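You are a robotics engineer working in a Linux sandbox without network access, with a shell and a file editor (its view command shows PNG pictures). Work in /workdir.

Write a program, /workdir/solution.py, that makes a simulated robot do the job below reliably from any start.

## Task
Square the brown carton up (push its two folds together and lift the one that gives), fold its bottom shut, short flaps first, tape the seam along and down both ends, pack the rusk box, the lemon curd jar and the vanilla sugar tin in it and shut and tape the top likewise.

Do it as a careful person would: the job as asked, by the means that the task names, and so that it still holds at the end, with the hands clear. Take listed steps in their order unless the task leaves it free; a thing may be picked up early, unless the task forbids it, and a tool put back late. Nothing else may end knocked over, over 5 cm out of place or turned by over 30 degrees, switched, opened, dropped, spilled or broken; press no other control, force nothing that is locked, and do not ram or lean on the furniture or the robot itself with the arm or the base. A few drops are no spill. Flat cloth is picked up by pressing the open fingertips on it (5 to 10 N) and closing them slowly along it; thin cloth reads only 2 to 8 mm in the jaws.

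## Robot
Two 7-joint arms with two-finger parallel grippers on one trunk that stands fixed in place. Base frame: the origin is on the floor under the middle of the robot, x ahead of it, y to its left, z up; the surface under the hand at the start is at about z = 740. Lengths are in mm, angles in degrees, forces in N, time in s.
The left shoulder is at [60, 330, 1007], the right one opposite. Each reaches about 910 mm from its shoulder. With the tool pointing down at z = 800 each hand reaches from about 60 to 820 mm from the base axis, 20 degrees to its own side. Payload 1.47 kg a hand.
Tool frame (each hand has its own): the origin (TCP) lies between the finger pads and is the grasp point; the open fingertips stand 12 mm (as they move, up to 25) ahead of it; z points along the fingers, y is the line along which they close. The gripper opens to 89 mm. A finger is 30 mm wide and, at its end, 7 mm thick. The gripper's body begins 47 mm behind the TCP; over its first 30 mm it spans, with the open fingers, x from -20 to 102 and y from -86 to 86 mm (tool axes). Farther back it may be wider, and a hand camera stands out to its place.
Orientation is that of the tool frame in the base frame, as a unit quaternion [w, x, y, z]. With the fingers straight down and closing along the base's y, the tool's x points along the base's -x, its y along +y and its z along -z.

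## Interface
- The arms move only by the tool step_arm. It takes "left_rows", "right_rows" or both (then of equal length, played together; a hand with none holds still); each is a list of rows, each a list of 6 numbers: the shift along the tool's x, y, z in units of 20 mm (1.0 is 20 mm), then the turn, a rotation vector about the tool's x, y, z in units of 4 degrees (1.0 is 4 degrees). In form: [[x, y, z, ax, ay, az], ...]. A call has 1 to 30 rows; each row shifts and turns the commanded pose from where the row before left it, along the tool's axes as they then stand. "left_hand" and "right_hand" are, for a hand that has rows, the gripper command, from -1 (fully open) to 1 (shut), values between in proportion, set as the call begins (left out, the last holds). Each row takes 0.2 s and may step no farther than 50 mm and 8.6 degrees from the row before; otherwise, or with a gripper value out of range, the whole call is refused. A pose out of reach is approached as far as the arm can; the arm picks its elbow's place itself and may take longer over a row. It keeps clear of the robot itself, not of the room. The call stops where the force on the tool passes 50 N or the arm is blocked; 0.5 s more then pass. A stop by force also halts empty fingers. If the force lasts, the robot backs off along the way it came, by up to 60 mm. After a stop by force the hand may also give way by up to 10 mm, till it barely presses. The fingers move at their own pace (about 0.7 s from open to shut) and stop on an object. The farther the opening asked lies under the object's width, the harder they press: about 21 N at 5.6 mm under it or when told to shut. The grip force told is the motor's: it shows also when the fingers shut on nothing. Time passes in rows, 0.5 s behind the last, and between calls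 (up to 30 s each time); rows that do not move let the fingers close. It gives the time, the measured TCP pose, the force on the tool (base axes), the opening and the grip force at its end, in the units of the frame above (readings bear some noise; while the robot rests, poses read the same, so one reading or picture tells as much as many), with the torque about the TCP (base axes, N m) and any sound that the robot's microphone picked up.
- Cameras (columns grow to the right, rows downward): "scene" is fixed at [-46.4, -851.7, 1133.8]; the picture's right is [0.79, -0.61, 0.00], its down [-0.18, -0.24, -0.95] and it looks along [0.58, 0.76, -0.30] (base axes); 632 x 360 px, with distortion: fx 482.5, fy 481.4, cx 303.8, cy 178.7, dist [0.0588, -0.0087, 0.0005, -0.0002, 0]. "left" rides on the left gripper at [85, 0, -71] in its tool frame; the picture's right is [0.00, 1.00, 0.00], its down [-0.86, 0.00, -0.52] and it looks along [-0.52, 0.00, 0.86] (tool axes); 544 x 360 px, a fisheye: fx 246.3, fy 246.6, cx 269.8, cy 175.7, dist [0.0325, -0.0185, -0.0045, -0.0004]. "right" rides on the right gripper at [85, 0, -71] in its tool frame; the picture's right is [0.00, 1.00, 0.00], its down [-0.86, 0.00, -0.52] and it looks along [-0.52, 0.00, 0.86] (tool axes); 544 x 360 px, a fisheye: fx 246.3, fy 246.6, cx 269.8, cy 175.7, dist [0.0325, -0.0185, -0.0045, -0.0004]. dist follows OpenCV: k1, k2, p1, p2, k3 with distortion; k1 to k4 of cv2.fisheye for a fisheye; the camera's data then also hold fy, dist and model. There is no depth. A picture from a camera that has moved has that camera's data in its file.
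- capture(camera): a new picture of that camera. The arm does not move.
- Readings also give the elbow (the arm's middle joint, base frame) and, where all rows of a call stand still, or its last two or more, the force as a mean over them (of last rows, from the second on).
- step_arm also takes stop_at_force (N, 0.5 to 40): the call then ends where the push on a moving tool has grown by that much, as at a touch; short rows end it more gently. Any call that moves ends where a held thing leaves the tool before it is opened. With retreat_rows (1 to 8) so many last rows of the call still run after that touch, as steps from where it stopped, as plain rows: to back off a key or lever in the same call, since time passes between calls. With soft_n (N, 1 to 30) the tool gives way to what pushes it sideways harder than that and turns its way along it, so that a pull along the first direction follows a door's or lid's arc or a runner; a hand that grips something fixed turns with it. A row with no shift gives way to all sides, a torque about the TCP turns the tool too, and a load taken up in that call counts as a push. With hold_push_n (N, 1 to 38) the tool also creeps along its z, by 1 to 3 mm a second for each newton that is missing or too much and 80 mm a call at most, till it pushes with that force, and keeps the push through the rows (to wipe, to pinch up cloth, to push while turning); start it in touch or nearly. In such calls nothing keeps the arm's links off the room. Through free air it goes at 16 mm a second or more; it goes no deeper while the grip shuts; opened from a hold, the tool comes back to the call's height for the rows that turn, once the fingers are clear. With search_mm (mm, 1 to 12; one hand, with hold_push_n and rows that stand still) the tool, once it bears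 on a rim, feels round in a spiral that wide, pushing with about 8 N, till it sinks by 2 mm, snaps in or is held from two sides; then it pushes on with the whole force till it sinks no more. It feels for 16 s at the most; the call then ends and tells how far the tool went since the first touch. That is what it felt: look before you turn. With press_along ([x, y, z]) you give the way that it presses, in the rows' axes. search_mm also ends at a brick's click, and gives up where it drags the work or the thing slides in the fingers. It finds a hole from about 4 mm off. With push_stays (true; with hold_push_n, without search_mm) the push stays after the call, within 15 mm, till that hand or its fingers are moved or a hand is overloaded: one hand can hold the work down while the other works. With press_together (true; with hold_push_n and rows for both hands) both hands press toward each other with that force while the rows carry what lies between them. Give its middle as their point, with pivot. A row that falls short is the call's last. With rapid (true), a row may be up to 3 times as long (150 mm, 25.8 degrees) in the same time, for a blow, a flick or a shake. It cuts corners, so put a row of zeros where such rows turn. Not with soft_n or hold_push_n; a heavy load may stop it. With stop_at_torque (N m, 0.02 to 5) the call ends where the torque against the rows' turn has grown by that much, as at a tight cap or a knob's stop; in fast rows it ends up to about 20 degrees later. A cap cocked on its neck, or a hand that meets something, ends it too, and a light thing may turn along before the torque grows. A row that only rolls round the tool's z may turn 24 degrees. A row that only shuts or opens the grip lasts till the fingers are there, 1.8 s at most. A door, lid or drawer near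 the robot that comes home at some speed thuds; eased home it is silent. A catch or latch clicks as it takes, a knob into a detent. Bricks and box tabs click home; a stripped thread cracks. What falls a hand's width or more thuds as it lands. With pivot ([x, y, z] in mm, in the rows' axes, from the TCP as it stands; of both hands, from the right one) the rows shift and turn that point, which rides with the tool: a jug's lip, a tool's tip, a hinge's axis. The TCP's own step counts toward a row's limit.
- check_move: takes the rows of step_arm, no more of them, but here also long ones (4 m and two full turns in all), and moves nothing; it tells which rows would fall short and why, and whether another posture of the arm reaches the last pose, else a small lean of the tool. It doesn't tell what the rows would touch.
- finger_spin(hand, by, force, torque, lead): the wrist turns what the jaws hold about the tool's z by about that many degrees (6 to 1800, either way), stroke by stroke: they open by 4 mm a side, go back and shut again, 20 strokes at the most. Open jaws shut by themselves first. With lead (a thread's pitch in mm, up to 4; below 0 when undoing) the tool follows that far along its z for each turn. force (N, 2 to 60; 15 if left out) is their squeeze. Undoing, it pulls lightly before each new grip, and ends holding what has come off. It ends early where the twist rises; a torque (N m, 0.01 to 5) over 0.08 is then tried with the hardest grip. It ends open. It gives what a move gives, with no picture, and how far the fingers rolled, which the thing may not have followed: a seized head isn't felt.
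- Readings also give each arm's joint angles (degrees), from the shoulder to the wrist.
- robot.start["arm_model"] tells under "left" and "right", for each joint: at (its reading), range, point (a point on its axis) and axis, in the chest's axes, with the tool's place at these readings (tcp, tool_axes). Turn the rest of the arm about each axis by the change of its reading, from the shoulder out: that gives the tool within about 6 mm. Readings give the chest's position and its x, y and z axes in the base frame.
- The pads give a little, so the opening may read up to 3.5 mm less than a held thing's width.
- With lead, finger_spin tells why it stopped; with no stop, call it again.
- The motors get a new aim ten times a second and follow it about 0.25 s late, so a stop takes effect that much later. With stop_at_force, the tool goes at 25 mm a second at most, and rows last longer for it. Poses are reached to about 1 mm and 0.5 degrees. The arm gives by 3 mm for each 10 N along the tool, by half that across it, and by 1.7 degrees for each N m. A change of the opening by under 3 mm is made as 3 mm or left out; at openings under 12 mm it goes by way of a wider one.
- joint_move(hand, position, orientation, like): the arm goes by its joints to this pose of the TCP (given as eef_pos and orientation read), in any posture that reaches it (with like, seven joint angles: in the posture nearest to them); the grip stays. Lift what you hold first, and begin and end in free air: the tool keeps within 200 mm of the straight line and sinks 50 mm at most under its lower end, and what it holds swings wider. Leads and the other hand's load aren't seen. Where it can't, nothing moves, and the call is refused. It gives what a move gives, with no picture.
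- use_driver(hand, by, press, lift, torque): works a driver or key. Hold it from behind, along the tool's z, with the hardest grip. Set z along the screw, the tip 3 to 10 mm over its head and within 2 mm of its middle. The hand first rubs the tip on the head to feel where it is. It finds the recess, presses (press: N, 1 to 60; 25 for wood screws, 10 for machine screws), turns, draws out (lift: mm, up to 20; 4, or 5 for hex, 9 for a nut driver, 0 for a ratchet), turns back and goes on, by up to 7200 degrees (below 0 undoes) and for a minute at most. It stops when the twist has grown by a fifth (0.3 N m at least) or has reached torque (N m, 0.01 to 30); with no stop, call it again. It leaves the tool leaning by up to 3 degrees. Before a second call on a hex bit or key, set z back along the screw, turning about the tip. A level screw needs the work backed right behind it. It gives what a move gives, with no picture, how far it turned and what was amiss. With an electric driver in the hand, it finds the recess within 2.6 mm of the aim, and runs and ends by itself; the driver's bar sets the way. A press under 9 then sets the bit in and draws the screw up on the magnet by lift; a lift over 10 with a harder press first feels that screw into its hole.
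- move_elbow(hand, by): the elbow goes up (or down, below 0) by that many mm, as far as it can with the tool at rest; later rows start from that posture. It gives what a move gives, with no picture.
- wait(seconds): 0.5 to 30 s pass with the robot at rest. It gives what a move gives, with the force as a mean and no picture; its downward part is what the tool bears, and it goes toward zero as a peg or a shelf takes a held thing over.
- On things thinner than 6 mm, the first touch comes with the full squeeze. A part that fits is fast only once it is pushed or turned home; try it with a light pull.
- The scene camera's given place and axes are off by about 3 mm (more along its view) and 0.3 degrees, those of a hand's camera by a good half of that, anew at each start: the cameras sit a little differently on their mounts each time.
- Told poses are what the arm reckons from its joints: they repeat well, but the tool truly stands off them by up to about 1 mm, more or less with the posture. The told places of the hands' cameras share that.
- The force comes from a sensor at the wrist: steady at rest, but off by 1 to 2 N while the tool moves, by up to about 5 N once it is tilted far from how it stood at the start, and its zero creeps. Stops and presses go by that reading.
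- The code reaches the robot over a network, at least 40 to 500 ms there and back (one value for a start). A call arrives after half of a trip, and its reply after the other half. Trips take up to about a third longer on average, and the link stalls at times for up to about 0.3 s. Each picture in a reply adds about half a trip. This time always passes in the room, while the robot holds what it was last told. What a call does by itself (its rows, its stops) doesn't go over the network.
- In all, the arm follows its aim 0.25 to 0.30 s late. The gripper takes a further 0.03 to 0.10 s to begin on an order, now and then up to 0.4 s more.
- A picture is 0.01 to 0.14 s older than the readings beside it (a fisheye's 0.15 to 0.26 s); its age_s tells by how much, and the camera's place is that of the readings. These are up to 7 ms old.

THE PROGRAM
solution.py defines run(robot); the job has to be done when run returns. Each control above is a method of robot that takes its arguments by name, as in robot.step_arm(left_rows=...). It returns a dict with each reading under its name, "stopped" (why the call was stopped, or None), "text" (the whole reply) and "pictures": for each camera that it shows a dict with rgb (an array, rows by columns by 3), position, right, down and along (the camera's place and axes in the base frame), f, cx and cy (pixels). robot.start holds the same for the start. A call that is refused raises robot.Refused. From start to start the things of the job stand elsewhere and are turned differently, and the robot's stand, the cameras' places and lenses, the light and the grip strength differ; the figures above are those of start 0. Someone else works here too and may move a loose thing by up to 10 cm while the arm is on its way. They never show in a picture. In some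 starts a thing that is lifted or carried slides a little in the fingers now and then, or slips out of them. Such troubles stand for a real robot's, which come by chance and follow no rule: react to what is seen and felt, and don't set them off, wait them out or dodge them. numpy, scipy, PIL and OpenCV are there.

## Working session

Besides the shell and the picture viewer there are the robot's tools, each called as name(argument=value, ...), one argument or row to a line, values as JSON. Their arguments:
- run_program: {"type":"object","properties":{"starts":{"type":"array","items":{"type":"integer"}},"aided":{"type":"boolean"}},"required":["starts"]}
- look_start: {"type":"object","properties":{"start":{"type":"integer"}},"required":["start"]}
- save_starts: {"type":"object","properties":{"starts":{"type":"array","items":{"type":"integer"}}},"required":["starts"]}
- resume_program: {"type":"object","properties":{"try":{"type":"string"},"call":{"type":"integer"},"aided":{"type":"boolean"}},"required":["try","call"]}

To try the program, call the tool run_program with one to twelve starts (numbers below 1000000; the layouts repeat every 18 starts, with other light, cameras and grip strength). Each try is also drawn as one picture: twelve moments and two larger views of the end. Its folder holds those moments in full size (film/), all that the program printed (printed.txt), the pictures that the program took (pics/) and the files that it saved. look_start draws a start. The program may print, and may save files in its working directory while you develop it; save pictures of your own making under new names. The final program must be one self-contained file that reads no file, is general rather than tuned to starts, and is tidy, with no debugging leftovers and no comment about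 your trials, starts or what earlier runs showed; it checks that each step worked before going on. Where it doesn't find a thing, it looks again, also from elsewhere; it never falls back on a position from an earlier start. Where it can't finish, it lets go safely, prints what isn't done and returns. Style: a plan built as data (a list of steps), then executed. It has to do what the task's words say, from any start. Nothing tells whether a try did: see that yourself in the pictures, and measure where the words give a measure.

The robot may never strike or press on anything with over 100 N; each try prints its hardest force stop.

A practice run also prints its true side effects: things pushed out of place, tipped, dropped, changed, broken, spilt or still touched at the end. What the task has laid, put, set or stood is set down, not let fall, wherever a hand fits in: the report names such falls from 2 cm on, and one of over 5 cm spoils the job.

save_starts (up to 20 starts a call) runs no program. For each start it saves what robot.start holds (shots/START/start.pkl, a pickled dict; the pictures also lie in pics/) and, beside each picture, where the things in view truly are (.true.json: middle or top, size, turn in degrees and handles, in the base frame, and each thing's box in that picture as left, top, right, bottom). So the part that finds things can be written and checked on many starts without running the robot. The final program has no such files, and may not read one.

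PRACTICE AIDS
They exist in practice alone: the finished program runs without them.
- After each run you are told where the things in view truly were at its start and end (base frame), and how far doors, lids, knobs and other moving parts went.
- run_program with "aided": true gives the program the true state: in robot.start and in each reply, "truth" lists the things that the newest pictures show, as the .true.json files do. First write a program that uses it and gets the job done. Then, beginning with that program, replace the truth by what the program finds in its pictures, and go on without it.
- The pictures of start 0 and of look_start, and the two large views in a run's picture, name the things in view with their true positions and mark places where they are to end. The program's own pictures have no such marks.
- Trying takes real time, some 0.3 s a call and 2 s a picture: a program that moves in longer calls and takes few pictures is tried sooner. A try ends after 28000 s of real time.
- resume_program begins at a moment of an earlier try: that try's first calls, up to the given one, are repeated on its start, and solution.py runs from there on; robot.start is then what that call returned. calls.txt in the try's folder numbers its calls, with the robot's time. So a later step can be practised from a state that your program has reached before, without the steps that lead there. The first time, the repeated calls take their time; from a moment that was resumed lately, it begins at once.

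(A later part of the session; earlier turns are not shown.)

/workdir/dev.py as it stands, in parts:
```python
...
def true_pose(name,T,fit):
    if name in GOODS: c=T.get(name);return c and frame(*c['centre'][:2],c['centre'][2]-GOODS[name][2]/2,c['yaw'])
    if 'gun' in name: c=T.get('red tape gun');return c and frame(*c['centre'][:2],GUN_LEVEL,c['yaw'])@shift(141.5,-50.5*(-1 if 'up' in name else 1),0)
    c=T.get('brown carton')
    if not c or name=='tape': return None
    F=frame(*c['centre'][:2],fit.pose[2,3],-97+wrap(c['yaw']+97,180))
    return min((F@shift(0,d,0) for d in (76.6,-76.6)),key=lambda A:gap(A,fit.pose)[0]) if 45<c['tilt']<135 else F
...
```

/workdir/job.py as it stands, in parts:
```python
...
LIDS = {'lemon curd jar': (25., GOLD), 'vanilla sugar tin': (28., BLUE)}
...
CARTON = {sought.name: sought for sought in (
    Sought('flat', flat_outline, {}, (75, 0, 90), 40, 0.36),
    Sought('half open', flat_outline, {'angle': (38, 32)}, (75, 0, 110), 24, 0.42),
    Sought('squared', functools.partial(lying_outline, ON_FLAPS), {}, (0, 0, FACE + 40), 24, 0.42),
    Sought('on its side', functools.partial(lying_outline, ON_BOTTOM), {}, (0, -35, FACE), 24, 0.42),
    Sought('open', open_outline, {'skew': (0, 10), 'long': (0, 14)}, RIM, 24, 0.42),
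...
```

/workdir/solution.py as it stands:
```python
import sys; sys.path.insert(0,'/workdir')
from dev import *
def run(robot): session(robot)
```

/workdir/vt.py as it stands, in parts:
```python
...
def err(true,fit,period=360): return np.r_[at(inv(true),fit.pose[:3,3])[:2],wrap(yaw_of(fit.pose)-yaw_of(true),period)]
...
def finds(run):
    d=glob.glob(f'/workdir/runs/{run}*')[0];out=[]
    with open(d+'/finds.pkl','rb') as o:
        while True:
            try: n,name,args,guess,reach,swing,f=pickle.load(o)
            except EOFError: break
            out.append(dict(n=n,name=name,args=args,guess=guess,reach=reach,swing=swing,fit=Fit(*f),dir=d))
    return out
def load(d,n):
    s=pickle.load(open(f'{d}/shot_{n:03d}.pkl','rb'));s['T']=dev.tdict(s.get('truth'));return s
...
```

```bash
cd /workdir; cat > lg.sh <<'E'
#!/bin/bash
# lg.sh run_start K0 K1 [q] : log of executed steps k0..k1
f=$(ls -d /workdir/runs/$1*|head -1)/log.txt
if [ -n "$4" ]; then sed -n "/== step [0-9]* k$2 /,/== step [0-9]* k$3 /p" $f | sed 's/  */ /g; s/\[ /[/g' | cut -c1-200; else sed -n "/== step [0-9]* k$2 /,/== step [0-9]* k$3 /p" $f | sed 's/q\[[^]]*\]//g; s/stopped in row/S/; s/\.0,/,/g; s/  */ /g; s/\[ /[/g; s/ t[0-9]* step/ s/' | cut -c1-150; fi
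E
./lg.sh 058_start0 18 19 | head -24; sed -n '/def unsplay\|def raise_long\|def bend\|def splay/,/^$/p' tmp/src_054/d_job.py | head -40; grep -n "splay" tmp/src_054/* runs/054_start3/solution.py | head
```

```text
== step 18 k18 (resume call 267) raise the long top flaps
 SEE#271 spread 0.53 [431 -179 793] -97 err [-4.4 1. -0.6] skew=2 long=-58 uneven=-0 | btf=-52 ftf=-52 ltf=0 lw=92 rtf=0 1.1s
 SEE#271 open 0.61 [432 -179 793] -97 err [-4.2 1.3 -0.9] skew=2 long=14 | btf=-52 ftf=-52 ltf=0 lw=92 rtf=0 0.5s
 #272 s14 r:[478 -161 921] F[0.3 0.5 -0.4] w0 
 ! hands 13 at row 20/21 
 #273 s21 l:[393 -138 919] F[-1.2 0.3 -1. ] w0 
 #274 s20 l:[369 -136 926] F[-1. 0.1 -1.3] w0 r:[500 -161 929] F[-0.2 0.4 -0.1] w0 
 #275 s4 l:[369 -136 996] F[-1.1 0.1 -1.4] w0 r:[501 -161 999] F[0.3 0.5 -0.8] w0 
 #276 s7 l:[394 87 996] F[-1.2 0.1 -1.1] w0 
 #277 s16 r:[366 -171 1130] F[0.1 0.2 0. ] w0 
 SEE#279 spread 0.50 [431 -178 793] -97 err [-4.7 0.6 -0.5] skew=2 long=-57 uneven=-2 | btf=-52 ftf=-52 ltf=0 lw=92 rtf=0 1.2s
 SEE#279 open 0.64 [431 -179 793] -96 err [-4.4 1. -0.2] skew=2 long=13 | btf=-52 ftf=-52 ltf=0 lw=92 rtf=0 0.5s
 #280 s14 r:[478 -159 923] F[0.4 0.7 -0.6] w0 
 ! hands 14 at row 8/9 
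 #281 s9 l:[392 -139 919] F[-0.9 0.2 -1.3] w0 
 ! hands 20 at row 0/24 
 #282 s24 l:[368 -135 927] F[-1.1 0.3 -1.3] w0 r:[500 -161 929] F[0.4 0.1 -0.5] w0 
 #283 s4 l:[369 -136 996] F[-1. 0.2 -1.5] w0 r:[500 -162 998] F[0.2 0.8 -0.5] w0 
 #284 s7 l:[391 87 996] F[-0.9 0.2 -1.5] w0 
 #285 s16 r:[365 -172 1129] F[-0.2 0.2 -0.4] w0 
 SEE#287 spread 0.51 [431 -178 793] -96 err [-4.8 0.6 -0.3] skew=3 long=-56 uneven=1 | btf=-52 ftf=-52 ltf=0 lw=92 rtf=0 1.1s
 SEE#287 open 0.63 [431 -178 793] -96 err [-4.7 0.4 -0.5] skew=3 long=14 | btf=-52 ftf=-52 ltf=0 lw=92 rtf=0 0.5s
 #288 s14 r:[477 -158 922] F[0.3 0.4 -0.5] w0 
 ! hands 13 at row 8/9 
    def bend_long_flaps(self, state, first, peak, last):
        """Pushes both long flaps at once from the first angle to the peak, and lets them spring back to the last."""
        rig = self.rig
        F = self.find_box(state)

tmp/src_054/d_job.py:383:        F = self.find_box('splayed')
runs/054_start3/solution.py:11: ('lay_on_side',),('stand_on_bottom',),('bend_long_flaps','open',0,-97,-40),*[retry('pack',n) for n in GOODS],('bend_long_flaps','splayed',-47,14,-18),
```

```bash
cd /workdir && cat > conf.py <<'E'
"""conf.py runs : scores by true state from logs"""
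import sys,re,glob,collections,numpy as np
from vt import *
def state(T,z):
    c=T.get('brown carton')
    if not c: return '?'
    g=lambda k:[x['now'] for n,x in T.items() if k in n and 'now' in x]
    w=g('left wall')+g('right wall')+[180-a for a in g('back wall')]
    if c['tilt']<45 or c['tilt']>135:
        if w and w[0]<10: return 'flat'
        if w and w[0]<70: return 'half'
        b=g('bottom flap');return 'side' if b and max(b)>60 else 'squared'
    k='bottom' if c['centre'][2]>830 else 'top'
    L=g('front '+k)+g('back '+k);S=g('left '+k)+g('right '+k)
    if not L: return '?'
    if min(L)>80: return 'shut'
    if min(L)>25: return 'ajar'
    if max(L)>25: return 'mixed'
    if max(L)<-30: return 'spread'
    return 'shorts' if S and max(S)>30 else 'open'
if __name__=='__main__':
  D=collections.defaultdict(list);E=collections.defaultdict(list)
  for d in sum((glob.glob(f'runs/{r}*') for r in sys.argv[1:]),[]):
    for f in finds(d[5:]):
        if f['name']=='tape': D['tape',f['args'][0]].append(f['fit'].score);continue
        s=load(f['dir'],f['n']);t=dev.true_pose(f['name'],s['T'],f['fit']);e=err(t,f['fit'].pose,180) if t is not None else None
        ok='?' if e is None else 'near' if np.hypot(*e[:2])<14 and (f['name'] in LIDS or abs(e[2])<6) else 'far'
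        key=(f['name'],state(s['T'],0) if f['name'] in CARTON else f"r{f['reach']}",ok);D[key].append(f['fit'].score)
        if ok=='near': E[key].append(e*[1,1,f['name'] not in LIDS])
  for k in sorted(D,key=str):
    v=np.array(D[k]);print(*k,len(v),f'{v.min():.2f} {np.median(v):.2f} {v.max():.2f}',*([np.mean(E[k],0),np.std(E[k],0)] if k in E else []))
E
python conf.py 058; ./lg.sh 058_start4 8 9 | sed -n '9,40p'
```

```text
 #116 s12 r:[646 -640 767] F[0.7 1.3 2.6] w44 S 12 (right hand): the force on the tool changed by as much as was asked; the
 #117 s1 r:[646 -641 767] F[-0.7 0.8 3.8] w22 
 #120 s5 r:[645 -640 800] F[0.5 0.7 -3.8] w22 
 #121 s30 r:[449 -321 1144] F[0.9 0.4 -4. ] w22 
 #122 s13 r:[470 -45 1139] F[0.9 0.7 -4. ] w22 
 #123 s9 l:[425 -204 945] F[-2. 3.3 13.6] w0 r:[459 -44 1058] F[0.4 0.1 -4. ] w22 
 #126 s7 r:[458 -58 1059] F[0.7 1.8 -3.8] w22 
 #127 s4 r:[457 -62 1060] F[1.2 4.3 -3.6] w22 
 #128 s4 r:[457 -66 1060] F[1.2 5.8 -3.9] w22 
 #129 s3 r:[456 -68 1061] F[1.7 6.3 -4. ] w22 
 ! hands 37 at row 0/27 gun-left 22 at 26
 #130 s27 r:[452 -85 1129] F[-0.2 1. 1.6] w22 
 ! hands 44 at row 0/3 gun-left 20 at 0
 #131 s3 r:[452 -87 1128] F[-0.5 1.6 1.6] w22 
 ! hands 44 at row 0/3 gun-left 20 at 0
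 #132 s3 r:[452 -87 1126] F[0.1 0.9 4.4] w22 
 ! hands 43 at row 0/3 gun-left 20 at 0
 #133 s3 r:[452 -87 1126] F[-0.3 0.6 5.2] w22 
 ! hands 41 at row 0/12 gun-left 18 at 4
 #134 s12 l:[378 -145 945] F[-1.3 5. 14.3] w0 
 ! hands 72 at row 0/50 gun-left 14 at 20
 #135 s30 r:[415 -289 1111] F[0.4 2. 9.1] w22 
 #136 s20 r:[391 -418 1071] F[0.4 1.2 2.7] w22 
 #137 s18 r:[386 -449 1051] F[-0.5 -9. 11.9] w22 
 #138 s4 r:[386 -446 1053] F[-1.8 -16.5 17.8] w22 
 #139 s4 r:[386 -448 1050] F[-0.7 -8.6 12.6] w22 
 #140 s4 r:[386 -450 1050] F[0. -4.5 9.1] w22 
 #141 s4 r:[386 -449 1051] F[-0.4 -8.4 11.4] w22 
 #142 s3 r:[385 -450 1050] F[-0.1 -4.5 9.2] w22 
 #143 s4 r:[386 -448 1051] F[-0.4 -8.5 11.4] w22 
 #144 s3 r:[386 -449 1050] F[0. -4.7 8.8] w22 
 #145 s3 r:[386 -448 1051] F[-0.8 -8.3 11.4] w22 Traceback (most recent call last):
  File "/workdir/conf.py", line 26, in <module>
    s=load(f['dir'],f['n']);t=dev.true_pose(f['name'],s['T'],f['fit']);e=err(t,f['fit'].pose,180) if t is not None else None
                                                                         ~~~^^^^^^^^^^^^^^^^^^^^^
  File "/workdir/vt.py", line 24, in err
    def err(true,fit,period=360): return np.r_[at(inv(true),fit.pose[:3,3])[:2],wrap(yaw_of(fit.pose)-yaw_of(true),period)]
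                                                            ^^^^^^^^
AttributeError: 'numpy.ndarray' object has no attribute 'pose'
```

```bash
cd /workdir && sed -i "s/err(t,f\['fit'\].pose,180)/err(t,f['fit'],180)/" conf.py && python conf.py 058; ./lg.sh 058_start9 8 9 | grep -v '!' | sed -n '19,25p'; ./lg.sh 058_start16 5 9 | grep -v '!' | cut -c1-170
```

```text
ajar shorts far 1 0.33 0.33 0.33
ajar shut far 1 0.42 0.42 0.42
ajar shut near 1 0.39 0.39 0.39 [ 3.1 -2.9  0.2] [0. 0. 0.]
flat ? ? 3 0.43 0.53 0.60
flat flat near 17 0.35 0.51 0.64 [-1.1  1.   0. ] [1.1 1.9 0.4]
held shut ? ? 1 0.43 0.43 0.43
held shut shut near 7 0.39 0.42 0.47 [-2.5  1.1 -0. ] [1.7 2.4 0.4]
lemon curd jar r130 near 5 0.86 0.89 0.94 [0.1 0.  0. ] [1.9 1.1 0. ]
lemon curd jar r170 far 5 0.22 0.28 0.36
lemon curd jar r170 near 5 0.91 0.93 0.97 [0.6 1.7 0. ] [1.9 2.6 0. ]
lemon curd jar r18 near 5 0.46 0.79 0.81 [1.9 2.5 0. ] [3.  2.4 0. ]
lemon curd jar r290 near 6 0.81 0.95 0.96 [0.5 0.9 0. ] [1.9 2.3 0. ]
on its side side near 10 0.54 0.63 0.68 [-1.  -0.8 -0. ] [1.6 1.7 0.5]
open open near 22 0.58 0.64 0.68 [-2.6  2.1 -0.1] [2.2 2.3 0.3]
open shorts far 6 0.48 0.51 0.54
open spread near 96 0.54 0.62 0.67 [-4.2  0.4  0.1] [1.8 1.9 0.5]
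rusk box r130 near 5 0.92 0.96 0.98 [-0.2 -0.2 -0.3] [1.8 1.7 0.2]
rusk box r170 far 5 0.10 0.14 0.29
rusk box r170 near 7 0.35 0.65 0.78 [-0.  -1.  -0.3] [1.  2.3 1. ]
rusk box r18 near 5 0.78 0.91 0.97 [-0.2 -0.5 -0.3] [1.5 0.8 0.2]
rusk box r290 far 2 0.22 0.31 0.41
rusk box r290 near 6 0.73 0.92 0.95 [-0.2 -0.2 -0.3] [1.9 1.7 0.2]
shorts in open near 6 0.37 0.42 0.48 [-2.7  1.9 -0.1] [3.  2.5 0.4]
shorts in shorts near 13 0.56 0.60 0.66 [0.5 1.6 0. ] [2.4 1.8 0.3]
shorts in shut near 2 0.28 0.32 0.36 [-6.2  0.1 -0.2] [2.4 2.3 0.1]
shut shorts near 1 0.41 0.41 0.41 [4.6 6.6 1.4] [0. 0. 0.]
shut shut near 13 0.51 0.56 0.62 [-4.7  0.2  0.1] [1.6 1.9 0.4]
spread open far 2 0.26 0.28 0.29
spread open near 3 0.29 0.30 0.33 [-3.5  3.4  1.9] [0.8 3.9 1.9]
spread spread near 133 0.40 0.50 0.57 [-4.2  0.   0. ] [1.7 1.9 0.6]
squared ? ? 2 0.51 0.52 0.52
squared squared near 11 0.41 0.54 0.59 [1.6 2.6 0.3] [1.8 2.9 0.4]
tape gun r12 near 6 0.55 0.59 0.71 [ 3.1  0.5 -0.1] [2.5 0.9 0.4]
tape gun r130 ? 8 0.81 0.90 0.93
tape gun r130 far 58 0.24 0.36 0.47
tape gun r130 near 7 0.88 0.94 0.94 [0.8 2.7 0.4] [2.3 1.1 0.3]
tape gun r290 ? 3 0.33 0.36 0.77
tape gun r290 far 12 0.24 0.32 0.41
tape gun r290 near 6 0.53 0.66 0.97 [ 1.4  3.3 -0.9] [2.4 4.  1.3]
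tape -1 5 0.64 0.89 0.94
tape 0 5 0.87 0.89 0.91
tape 1 5 0.44 0.54 0.66
upturned tape gun r130 ? 8 0.62 0.64 0.68
upturned tape gun r130 far 64 0.31 0.40 0.67
upturned tape gun r290 far 12 0.32 0.37 0.44
vanilla sugar tin r130 near 5 0.98 0.98 0.99 [-0.1 -0.2  0. ] [1.7 1.9 0. ]
vanilla sugar tin r170 far 3 0.01 0.01 0.07
vanilla sugar tin r170 near 7 0.65 0.84 0.93 [ 0.6 -1.6  0. ] [0.9 1.7 0. ]
vanilla sugar tin r18 near 5 0.83 0.96 0.97 [ 0.3 -1.7  0. ] [1.8 0.4 0. ]
vanilla sugar tin r290 far 2 0.08 0.12 0.16
vanilla sugar tin r290 near 6 0.94 0.96 0.97 [-0.5  0.6  0. ] [1.9 2.3 0. ]
 #128 s26 r:[446 -124 1133] F[-1.6 1.1 12.6] w22 
 #129 s3 r:[446 -125 1133] F[-1.8 1.6 14.5] w22 
 #130 s3 r:[446 -125 1133] F[-1.3 1.6 10.3] w22 
 #131 s3 r:[446 -126 1133] F[-0.6 1.3 6.1] w22 
 #132 s3 r:[446 -126 1133] F[-0.9 1.1 8.3] w22 
 #133 s12 l:[368 -182 944] F[-0.6 5.8 11.8] w0 
 #134 s30 r:[401 -326 1116] F[-0.3 1.9 9.6] w22 
== step 5 k5 (resume call 80) fold the short bottom flaps
 #83 s8 r:[366 -285 1192] F[0. -0.6 -1.1] w45 
 SEE#85 open 0.66 [431 -292 866] -97 err [-0.8 4.7 0.1] skew=-1 long=-1 | bBf=0 fBf=0 lBf=0 lw=91 rBf=-0 0.6s
 SEE#85 shorts in 0.43 [431 -292 866] -96 err [-1.4 5.1 0.7] left=40 right=79 skew=1 long=-1 uneven=1 | bBf=0 fBf=0 lBf=0 lw=91 rBf=-0 1.7s
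 #86 s17 l:[449 -145 987] F[0. -0.4 0.5] w0 r:[414 -440 987] F[-0.2 0.5 -0.3] w0 
 #87 s30 l:[438 -222 910] F[0.1 -2.4 3.1] w0 r:[423 -364 909] F[0.5 2.7 2.1] w0 
 #88 s12 l:[440 -214 972] F[0.2 -0.1 0. ] w0 r:[421 -370 972] F[0. 0.4 -0.5] w0 
 #89 s5 l:[446 -169 1051] F[0.2 -0.3 -0.2] w0 r:[416 -415 1052] F[-0.2 0.3 -0.6] w0 
 #90 s4 l:[461 -34 1052] F[0.3 0. 0. ] w0 
 #91 s17 r:[365 -284 1192] F[-0.1 -0.9 -0.7] w0 
 SEE#93 shorts in 0.56 [430 -293 866] -97 err [0.6 3.3 0.1] left=84 right=89 skew=-0 long=-1 uneven=0 | bBf=0 fBf=0 lBf=78 lw=89 rBf=78 1.7s
 SEE#93 open 0.49 [433 -272 866] -96 err [-20.5 3.5 1. ] skew=-0 long=-1 | bBf=0 fBf=0 lBf=78 lw=89 rBf=78 0.5s
== step 6 k6 (resume call 91) have the tape gun at hand
== step 7 k7 (resume call 91) fold the long bottom flaps
 SEE#95 shorts in 0.58 [430 -294 866] -97 err [1.2 3.3 0.4] left=81 right=83 skew=0 long=-1 uneven=-0 | bBf=0 fBf=0 lBf=78 lw=89 rBf=78 1.7s
 #96 s30 l:[380 -124 1041] F[0.5 0. 0.4] w0 r:[441 -353 1076] F[-0.1 -0.3 0.3] w89 
 #97 s13 l:[352 -233 1037] F[0. 0.1 0.2] w0 r:[465 -297 976] F[-0.1 -0.1 0.9] w89 
 #98 s11 l:[351 -234 1022] F[-0.7 0.4 3.8] w0 r:[474 -298 942] F[-2.9 -1.7 33.3] w89 
 #99 s4 l:[352 -235 1020] F[-0.7 0.2 7.6] w0 
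 #100 s3 l:[353 -235 1018] F[-0.2 0.7 4.6] w0 
 #101 s3 l:[353 -235 1018] F[-0.6 -0.2 5.1] w0 
 #102 s3 l:[353 -235 1018] F[-0.3 -0.1 5. ] w0 
 #103 s3 l:[353 -235 1017] F[-0.4 0.1 6.1] w0 
 #104 s28 l:[399 -237 934] F[2.6 -0.2 4.2] w0 
TROUBLE the first long flap did not go down | [984, 48] turn about the tool's z of: [100, -340.0] chest position: [-0.1, 0.1, 1007.0] chest axes: [[1,
 TRUE [343, -288, 866.0] -93.0 90 bBf=-12 btf=-8 bw=93 fBf=-11 ftf=-0 lBf=98 ltf=-0 lw=87 rBf=97 rtf=-0 rw=87 rusk box:[511, -62, 770.0]-149,0 lemon c
 TRUE [343, -288, 866.0] -93.0 90 bBf=-12 btf=-8 bw=93 fBf=-11 ftf=-0 lBf=98 ltf=-0 lw=87 rBf=97 rtf=-0 rw=87 rusk box:[511, -62, 770.0]-149,0 lemon c
Could not fold the long bottom flaps: the first long flap did not go down.
 #107 s5 l:[392 -230 997] F[0. 0. 0.3] w0 r:[469 -299 1000] F[0. 0.1 0.3] w89 
 #108 s26 l:[397 501 1027] F[0. -0.3 0.2] w0 
 #109 s8 r:[400 -500 1030] F[0. -0.3 -0.1] w89 
== step 7 k8 (resume call 109) fold the long bottom flaps
 #110 s11 r:[365 -286 1192] F[-0.3 -0.8 -0.7] w89 
 SEE#112 shorts in 0.60 [433 -293 866] -84 err [3.8 4.5 0.2] left=76 right=86 skew=3 long=-4 uneven=-0 | bBf=-6 fBf=-1 lBf=78 lw=87 rBf=86 1.4s
 SEE#112 ajar 0.33 [458 -215 866] -86 err [-71.9 37.6 -2.1] long=55 uneven=-5 skew=-1 | bBf=-6 fBf=-1 lBf=78 lw=87 rBf=86 0.7s
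 SEE#112 shut 0.41 [435 -294 866] -83 err [4.6 6.6 1.4] skew=1 | bBf=-6 fBf=-1 lBf=78 lw=87 rBf=86 0.5s
 #113 s27 l:[338 -253 1032] F[0.2 -0.2 0.5] w0 r:[469 -291 976] F[-0.1 -0.1 0.5] w89 
 #114 s11 l:[340 -251 1019] F[-0.1 0. 0.3] w0 r:[468 -290 922] F[-0.2 -0.6 3.2] w89 
 #115 s4 l:[340 -252 1016] F[-0.1 0.6 3. ] w0 
 #116 s3 l:[340 -252 1016] F[-0.3 1.6 4.9] w0 
 #117 s3 l:[340 -252 1015] F[-0.4 2.3 6.2] w0 
 #118 s28 l:[389 -245 944] F[-0.3 3.3 13.8] w0 
 #119 s5 r:[468 -289 966] F[-0.2 -0.1 0.4] w89 
 #120 s9 r:[568 -367 998] F[-0.2 -0.5 0.4] w0 
 #121 s23 r:[474 -377 946] F[-3.1 1.3 14.4] w0 
 #122 s21 l:[432 -320 945] F[0.3 3.9 9.3] w0 
 #123 s7 r:[506 -404 1010] F[-0.6 -0.3 1. ] w0 
== step 8 k9 (resume call 123) tape the bottom seam and both ends
```

```bash
cd /workdir && wc -l src/*.py && cat src/a_base.py src/b_rig.py
```

```text
  146 src/a_base.py
  202 src/b_rig.py
  273 src/c_eyes.py
  591 src/d_job.py
   61 src/e_plan.py
 1273 total
"""Squares up a flat carton, shuts and tapes its bottom, packs it, shuts and tapes its top.

Lengths are in mm, angles in degrees, poses are 4 x 4 matrices in the base frame.
A carton frame has x (called u) along the seam to the robot's right, y (v) away from the robot, z up.
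The gun frame lies in the roller's middle, x out of the nose, y to the tape roll, z out of the open side.
"""
import collections
import functools
import itertools
import re

import cv2
import numpy as np
from scipy import ndimage, optimize
from scipy.spatial.transform import Rotation

X, Y, Z = np.eye(3)
HANDS = ('left', 'right')
SIDE = {'left': -1, 'right': 1}
SHOULDER = {'left': np.array([60., 330., 1007.]), 'right': np.array([60., -330., 1007.])}
WRIST, CAMERA = np.array([0., 0., -270.]), np.array([85., 0., -71.])
TABLE = 740.

HALF_U, HALF_V, CARD = 110., 75., 3.3
END, FACE = HALF_U + CARD, HALF_V + CARD
SHORT_HINGE, LONG_HINGE, FLAP = 45., 50., 76.
ON_FLAPS, ON_BOTTOM = LONG_HINGE + FLAP, LONG_HINGE + CARD

ROLLER, GUN_LEVEL, HANDLE_WIDTH = 12., TABLE + 29.5, 22.
HANDLE = np.array([-196., 33., 0.])
HUB = np.array([-106., 58.5, 0.])
FIRST_LEG, LAST_LEG, TAPE_WIDTH = 60., 70., 48.

BOARD = TABLE + 10
GOODS = {'rusk box': (115., 52., 40.), 'lemon curd jar': (52., 52., 45.), 'vanilla sugar tin': (56., 56., 40.)}


class Trouble(Exception):
    """A step did not come out as it should."""


class Dropped(Trouble):
    """What a hand held has left its fingers."""


def require(condition, complaint):
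    if not condition:
        raise Trouble(complaint)


# ---------------------------------------------------------------- poses

inv = np.linalg.inv


def sin(degrees):
    return np.sin(np.radians(degrees))


def cos(degrees):
    return np.cos(np.radians(degrees))


def unit(v):
    return np.asarray(v, float) / np.linalg.norm(v)


def wrap(degrees, period=360.):
    return (degrees + period / 2) % period - period / 2


def bearing(v):
    return float(np.degrees(np.arctan2(v[1], v[0])))


def toward(degrees):
    return np.array([cos(degrees), sin(degrees), 0.])


def shift(*d):
    T = np.eye(4)
    T[:3, 3] = d if len(d) == 3 else d[0]
    return T


def turn(axis, degrees):
    T = np.eye(4)
    T[:3, :3] = Rotation.from_rotvec(unit(axis) * np.radians(degrees)).as_matrix()
    return T


def frame(x, y, z, yaw):
    return shift(x, y, z) @ turn(Z, yaw)


def yaw_of(T):
    return bearing(T[:3, 0])


def at(T, *p):
    return np.asarray(p if len(p) == 3 else p[0], float) @ T[:3, :3].T + T[:3, 3]


def pose(p, z, x):
    z = unit(z)
    x = unit(x - z * (x @ z))
    T = shift(p)
    T[:3, :3] = np.column_stack([x, np.cross(z, x), z])
    return T


def downward(p, heading, lean=0., lean_to=0.):
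    """A tool that points down, its x at the given heading, its body leaning to the bearing lean_to."""
    return shift(p) @ turn(toward(lean_to + 90), lean) @ pose(np.zeros(3), -Z, toward(heading))


def gap(A, B):
    angle = np.degrees(Rotation.from_matrix(A[:3, :3].T @ B[:3, :3]).magnitude())
    return np.linalg.norm(B[:3, 3] - A[:3, 3]), angle


def between(A, B, s):
    T = shift(A[:3, 3] + s * (B[:3, 3] - A[:3, 3]))
    step = Rotation.from_matrix(A[:3, :3].T @ B[:3, :3]).as_rotvec()
    T[:3, :3] = A[:3, :3] @ Rotation.from_rotvec(s * step).as_matrix()
    return T


def raised(T, by):
    return shift(0, 0, by) @ T


def steps(a, b, size):
    """Values from just after a to b, no farther apart than size."""
    return np.linspace(a, b, int(np.ceil(abs(b - a) / size)) + 1)[1:]


def tip_length(width):
    return float(np.interp(width, [0, 20, 45, 67, 80, 89], [24.6, 25, 23.7, 20, 16, 12.4]))


def touching(T, point, where):
    """T moved so that the given point of the tool lies at where."""
    return shift(np.asarray(where, float) - at(T, point)) @ T


# ---------------------------------------------------------------- the robot

HAND_BALLS = np.array([[0, 0, 0, 30], [0, 45, -45, 40], [0, -45, -45, 40], [5, 0, -90, 55], [-45, 0, -100, 28],
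                       [90, 0, -82, 28], [0, 0, -150, 52], [0, 0, -210, 52], [0, 0, -275, 70]], float)


def strain(hand, T):
    """How far a pose lies beyond what the arm reaches with ease; below zero within that."""
    reach = at(T, WRIST) - SHOULDER[hand]
    twist = abs(wrap(yaw_of(T) - bearing(reach)))
    return max(np.linalg.norm(reach) - 690, 270 - np.linalg.norm(reach), 3 * (twist - 148))


def in_reach(hand, T, most=700.):
    """T, drawn in towards the shoulder at its height if the arm would have to stretch for it."""
    reach = at(T, WRIST) - SHOULDER[hand]
    spare = np.sqrt(max(most ** 2 - reach[2] ** 2, 0)) - np.linalg.norm(reach[:2])
    return shift(unit(reach * [1, 1, 0]) * min(spare, 0)) @ T


class Rig:
    """Moves the hands along poses and keeps track of what they were last told."""

    def __init__(self, robot):
        self.robot = robot
        self.reading = robot.start
        self.aim = {hand: self.tool(hand) for hand in HANDS}
        self.holds = {}

    def tool(self, hand):
        w, x, y, z = self.reading[hand + '_orientation']
        T = shift(self.reading[hand + '_eef_pos'])
        T[:3, :3] = Rotation.from_quat([x, y, z, w]).as_matrix()
        return T

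    def force(self, hand):
        return np.array(self.reading[hand + '_force'])

    def torque(self, hand):
        return np.array(self.reading[hand + '_ft_torque'])

    def width(self, hand):
        return self.reading[hand + '_width']

    def joints(self, hand):
        return np.array(self.reading[hand + '_joint angles'])

    def picture(self, camera):
        self.reading = self.robot.wait(seconds=0.5)
        return self.robot.capture(camera=camera)['pictures'][camera]

    def call(self, **arguments):
        self.reading = self.robot.step_arm(**arguments)

    @staticmethod
    def rows(start, path):
        rows = []
        for T in path:
            step, start = inv(start) @ T, T
            spin = Rotation.from_matrix(step[:3, :3]).as_rotvec(degrees=True)
            rows.append([float(n) for n in (*(step[:3, 3] / 20), *(spin / 4))])
        return rows

    def play(self, paths, grips, **options):
        """Runs the paths, a pose a row. Tells whether they ended early at a touch."""
        count, done, restarts = len(next(iter(paths.values()))), 0, 0
        while done < count:
            arguments = dict(options)
            for hand, path in paths.items():
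                part = path[done:done + 30]
                arguments[hand + '_rows'] = self.rows(self.aim[hand], part)
                self.aim[hand] = part[-1]
                if hand in grips:
                    arguments[hand + '_hand'] = float(np.clip(1 - grips[hand] / 44.4, -1, 1))
            self.call(**arguments)
            why = self.reading['stopped']
            for hand, width in list(self.holds.items()):
                if self.width(hand) < width - 3.5:
                    del self.holds[hand]
                    self.settle(*HANDS)
                    raise Dropped(f'the {hand} hand lost what it held')
            if why:
                self.aim = {hand: self.tool(hand) for hand in HANDS}
                if 'left the tool' in why and restarts < 8:
                    restarts += 1
                    done = self.rejoin(paths, done, why)
                    continue
                if 'stop_at_force' in options and 'left the tool' not in why:
                    return True
                raise Trouble(why)
            for hand in paths:
                way, angle = gap(self.aim[hand], self.tool(hand))
                if (way > 5 + 0.8 * np.linalg.norm(self.force(hand))
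                        or angle > 3 + 3 * np.linalg.norm(self.torque(hand))):
                    self.aim[hand] = self.tool(hand)
                    raise Trouble(f'the {hand} hand fell short by {way:.0f} mm and {angle:.0f} degrees')
            done += 30
        return False

    def rejoin(self, paths, done, why):
        """The row to go on from after a call ended because the fingers came free of something."""
        count = len(next(iter(paths.values())))
        told = re.search(r'row (\d+)', why)
        row = min(done + (int(told.group(1)) if told else 30), count - 1)

        def distance(k):
            return sum(way + 3 * angle for way, angle in (gap(self.aim[h], paths[h][k]) for h in paths))
        return min(range(max(done, row - 4), row + 1), key=distance)

    def paths(self, goals, speed, swing):
        """Rows that take the hands through their poses in step, by at most speed mm and swing degrees each."""
        ways = {hand: [self.aim[hand]] + (goal if isinstance(goal, list) else [goal]) for hand, goal in goals.items()}
        longest = max(len(way) for way in ways.values())
        paths = {hand: [] for hand in ways}
        for way in ways.values():
            way += [way[-1]] * (longest - len(way))
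        for k in range(longest - 1):
            gaps = [gap(way[k], way[k + 1]) for way in ways.values()]
            count = max(1, int(np.ceil(max(max(d / speed, a / swing) for d, a in gaps) - 1e-6)))
            for hand, way in ways.items():
                paths[hand] += [between(way[k], way[k + 1], (i + 1) / count) for i in range(count)]
        return paths

    def move(self, left=None, right=None, speed=35., swing=7., rest=0, grips=None, **options):
        """Moves each hand to a pose or through a list of poses, and lets it stand for rest rows."""
        paths = self.paths({hand: goal for hand, goal in zip(HANDS, (left, right)) if goal is not None}, speed, swing)
        return self.play({hand: path + path[-1:] * rest for hand, path in paths.items()}, grips or {}, **options)

    def grip(self, **widths):
        self.move(**{hand: self.aim[hand] for hand in widths}, grips=widths)

    def take(self, hand, width, opening, name):
        self.grip(**{hand: opening})
        if abs(self.width(hand) - width) > 4:
            self.release(hand, min(88, max(width, self.width(hand)) + 15))
            raise Trouble(f'the fingers missed the {name}')
        self.holds[hand] = self.width(hand)

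    def release(self, hand, width):
        self.holds.pop(hand, None)
        self.call(**{hand + '_rows': [[0.] * 6], hand + '_hand': 1 - width / 44.4})
        self.settle(hand)

    def settle(self, *hands):
        """Takes hands that touch nothing as being where they were told to be."""
        for hand in hands:
            self.aim[hand] = self.tool(hand)

    def route(self, hand, goal, height, detour):
        """Poses that lead up, across at the given height and to the goal, sparing the wrist's last joint.

        The hand does its turning that far out to its own side."""
        def split(T):
            axis = np.cross(-Z, T[:3, 2])
            tilt = axis / (np.linalg.norm(axis) + 1e-9) * np.arccos(np.clip(-T[2, 2], -1, 1))
            heading = bearing(Rotation.from_rotvec(-tilt).apply(T[:3, 0]))
            outward = bearing(at(T, 0, 0, -200) - SHOULDER[hand])
            return tilt, outward, wrap(heading - outward)

        start = self.aim[hand]
        (tilt0, out0, twist0), (tilt1, out1, twist1) = split(start), split(goal)
        read = -SIDE[hand] * self.joints(hand)[6]
        twist0 = read + wrap(twist0 - read)
        p0, p1 = (np.array([*T[:2, 3], max(T[2, 3], height)]) for T in (start, goal))
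        poses = [shift(p0 - start[:3, 3]) @ start]
        for s in np.linspace(0, 1, 7)[0 if detour else 1:]:
            heading = out0 + twist0 + s * (wrap(out1 - out0) + twist1 - twist0)
            T = downward(p0 + s * (p1 - p0) - SIDE[hand] * detour * Y, heading)
            T[:3, :3] = Rotation.from_rotvec(tilt0 + s * (tilt1 - tilt0)).as_matrix() @ T[:3, :3]
            poses.append(T)
        poses += [shift(p1 - goal[:3, 3]) @ goal] * bool(detour)
        return [in_reach(hand, T) for T in poses] + [goal]

    def room(self, paths):
        """The least distance between the two hands along the paths."""
        count = len(next(iter(paths.values())))
        left, right = (np.array([at(T, HAND_BALLS[:, :3]) for T in paths.get(hand, [self.aim[hand]] * count)])
                       for hand in HANDS)
        return (np.linalg.norm(left[:, :, None] - right[:, None], axis=-1) - HAND_BALLS[:, 3] - HAND_BALLS[:, 3:]).min()

    def tuck_elbow(self, hand):
        """Lifts an elbow that has drifted to one side."""
        along = unit(at(self.tool(hand), WRIST) - SHOULDER[hand])
        up = unit(Z - along * along[2])
        elbow = np.array(self.reading[hand + '_elbow']) - SHOULDER[hand]
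        if hand not in self.holds and along[2] < 0.9 and abs(bearing([elbow @ up, elbow @ np.cross(up, along)])) > 18:
            self.reading = self.robot.move_elbow(hand=hand, by=250)

    def travel(self, height, left=None, right=None, grips=None, speed=45.):
        """Takes the hands through free air, each round the other."""
        goals = {hand: goal for hand, goal in zip(HANDS, (left, right)) if goal is not None}
        wanted = min(15, self.room({hand: [self.aim[hand], goal] for hand, goal in goals.items()}) - 8)
        for detour in (0, 60, 120, 180):
            paths = self.paths({hand: self.route(hand, goal, height, detour) for hand, goal in goals.items()}, speed, 8.4)
            if self.room(paths) > wanted:
                self.play(paths, grips or {})
                for hand in goals:
                    self.tuck_elbow(hand)
                return self.settle(*goals)
        raise Trouble("the hands are in each other's way")
```

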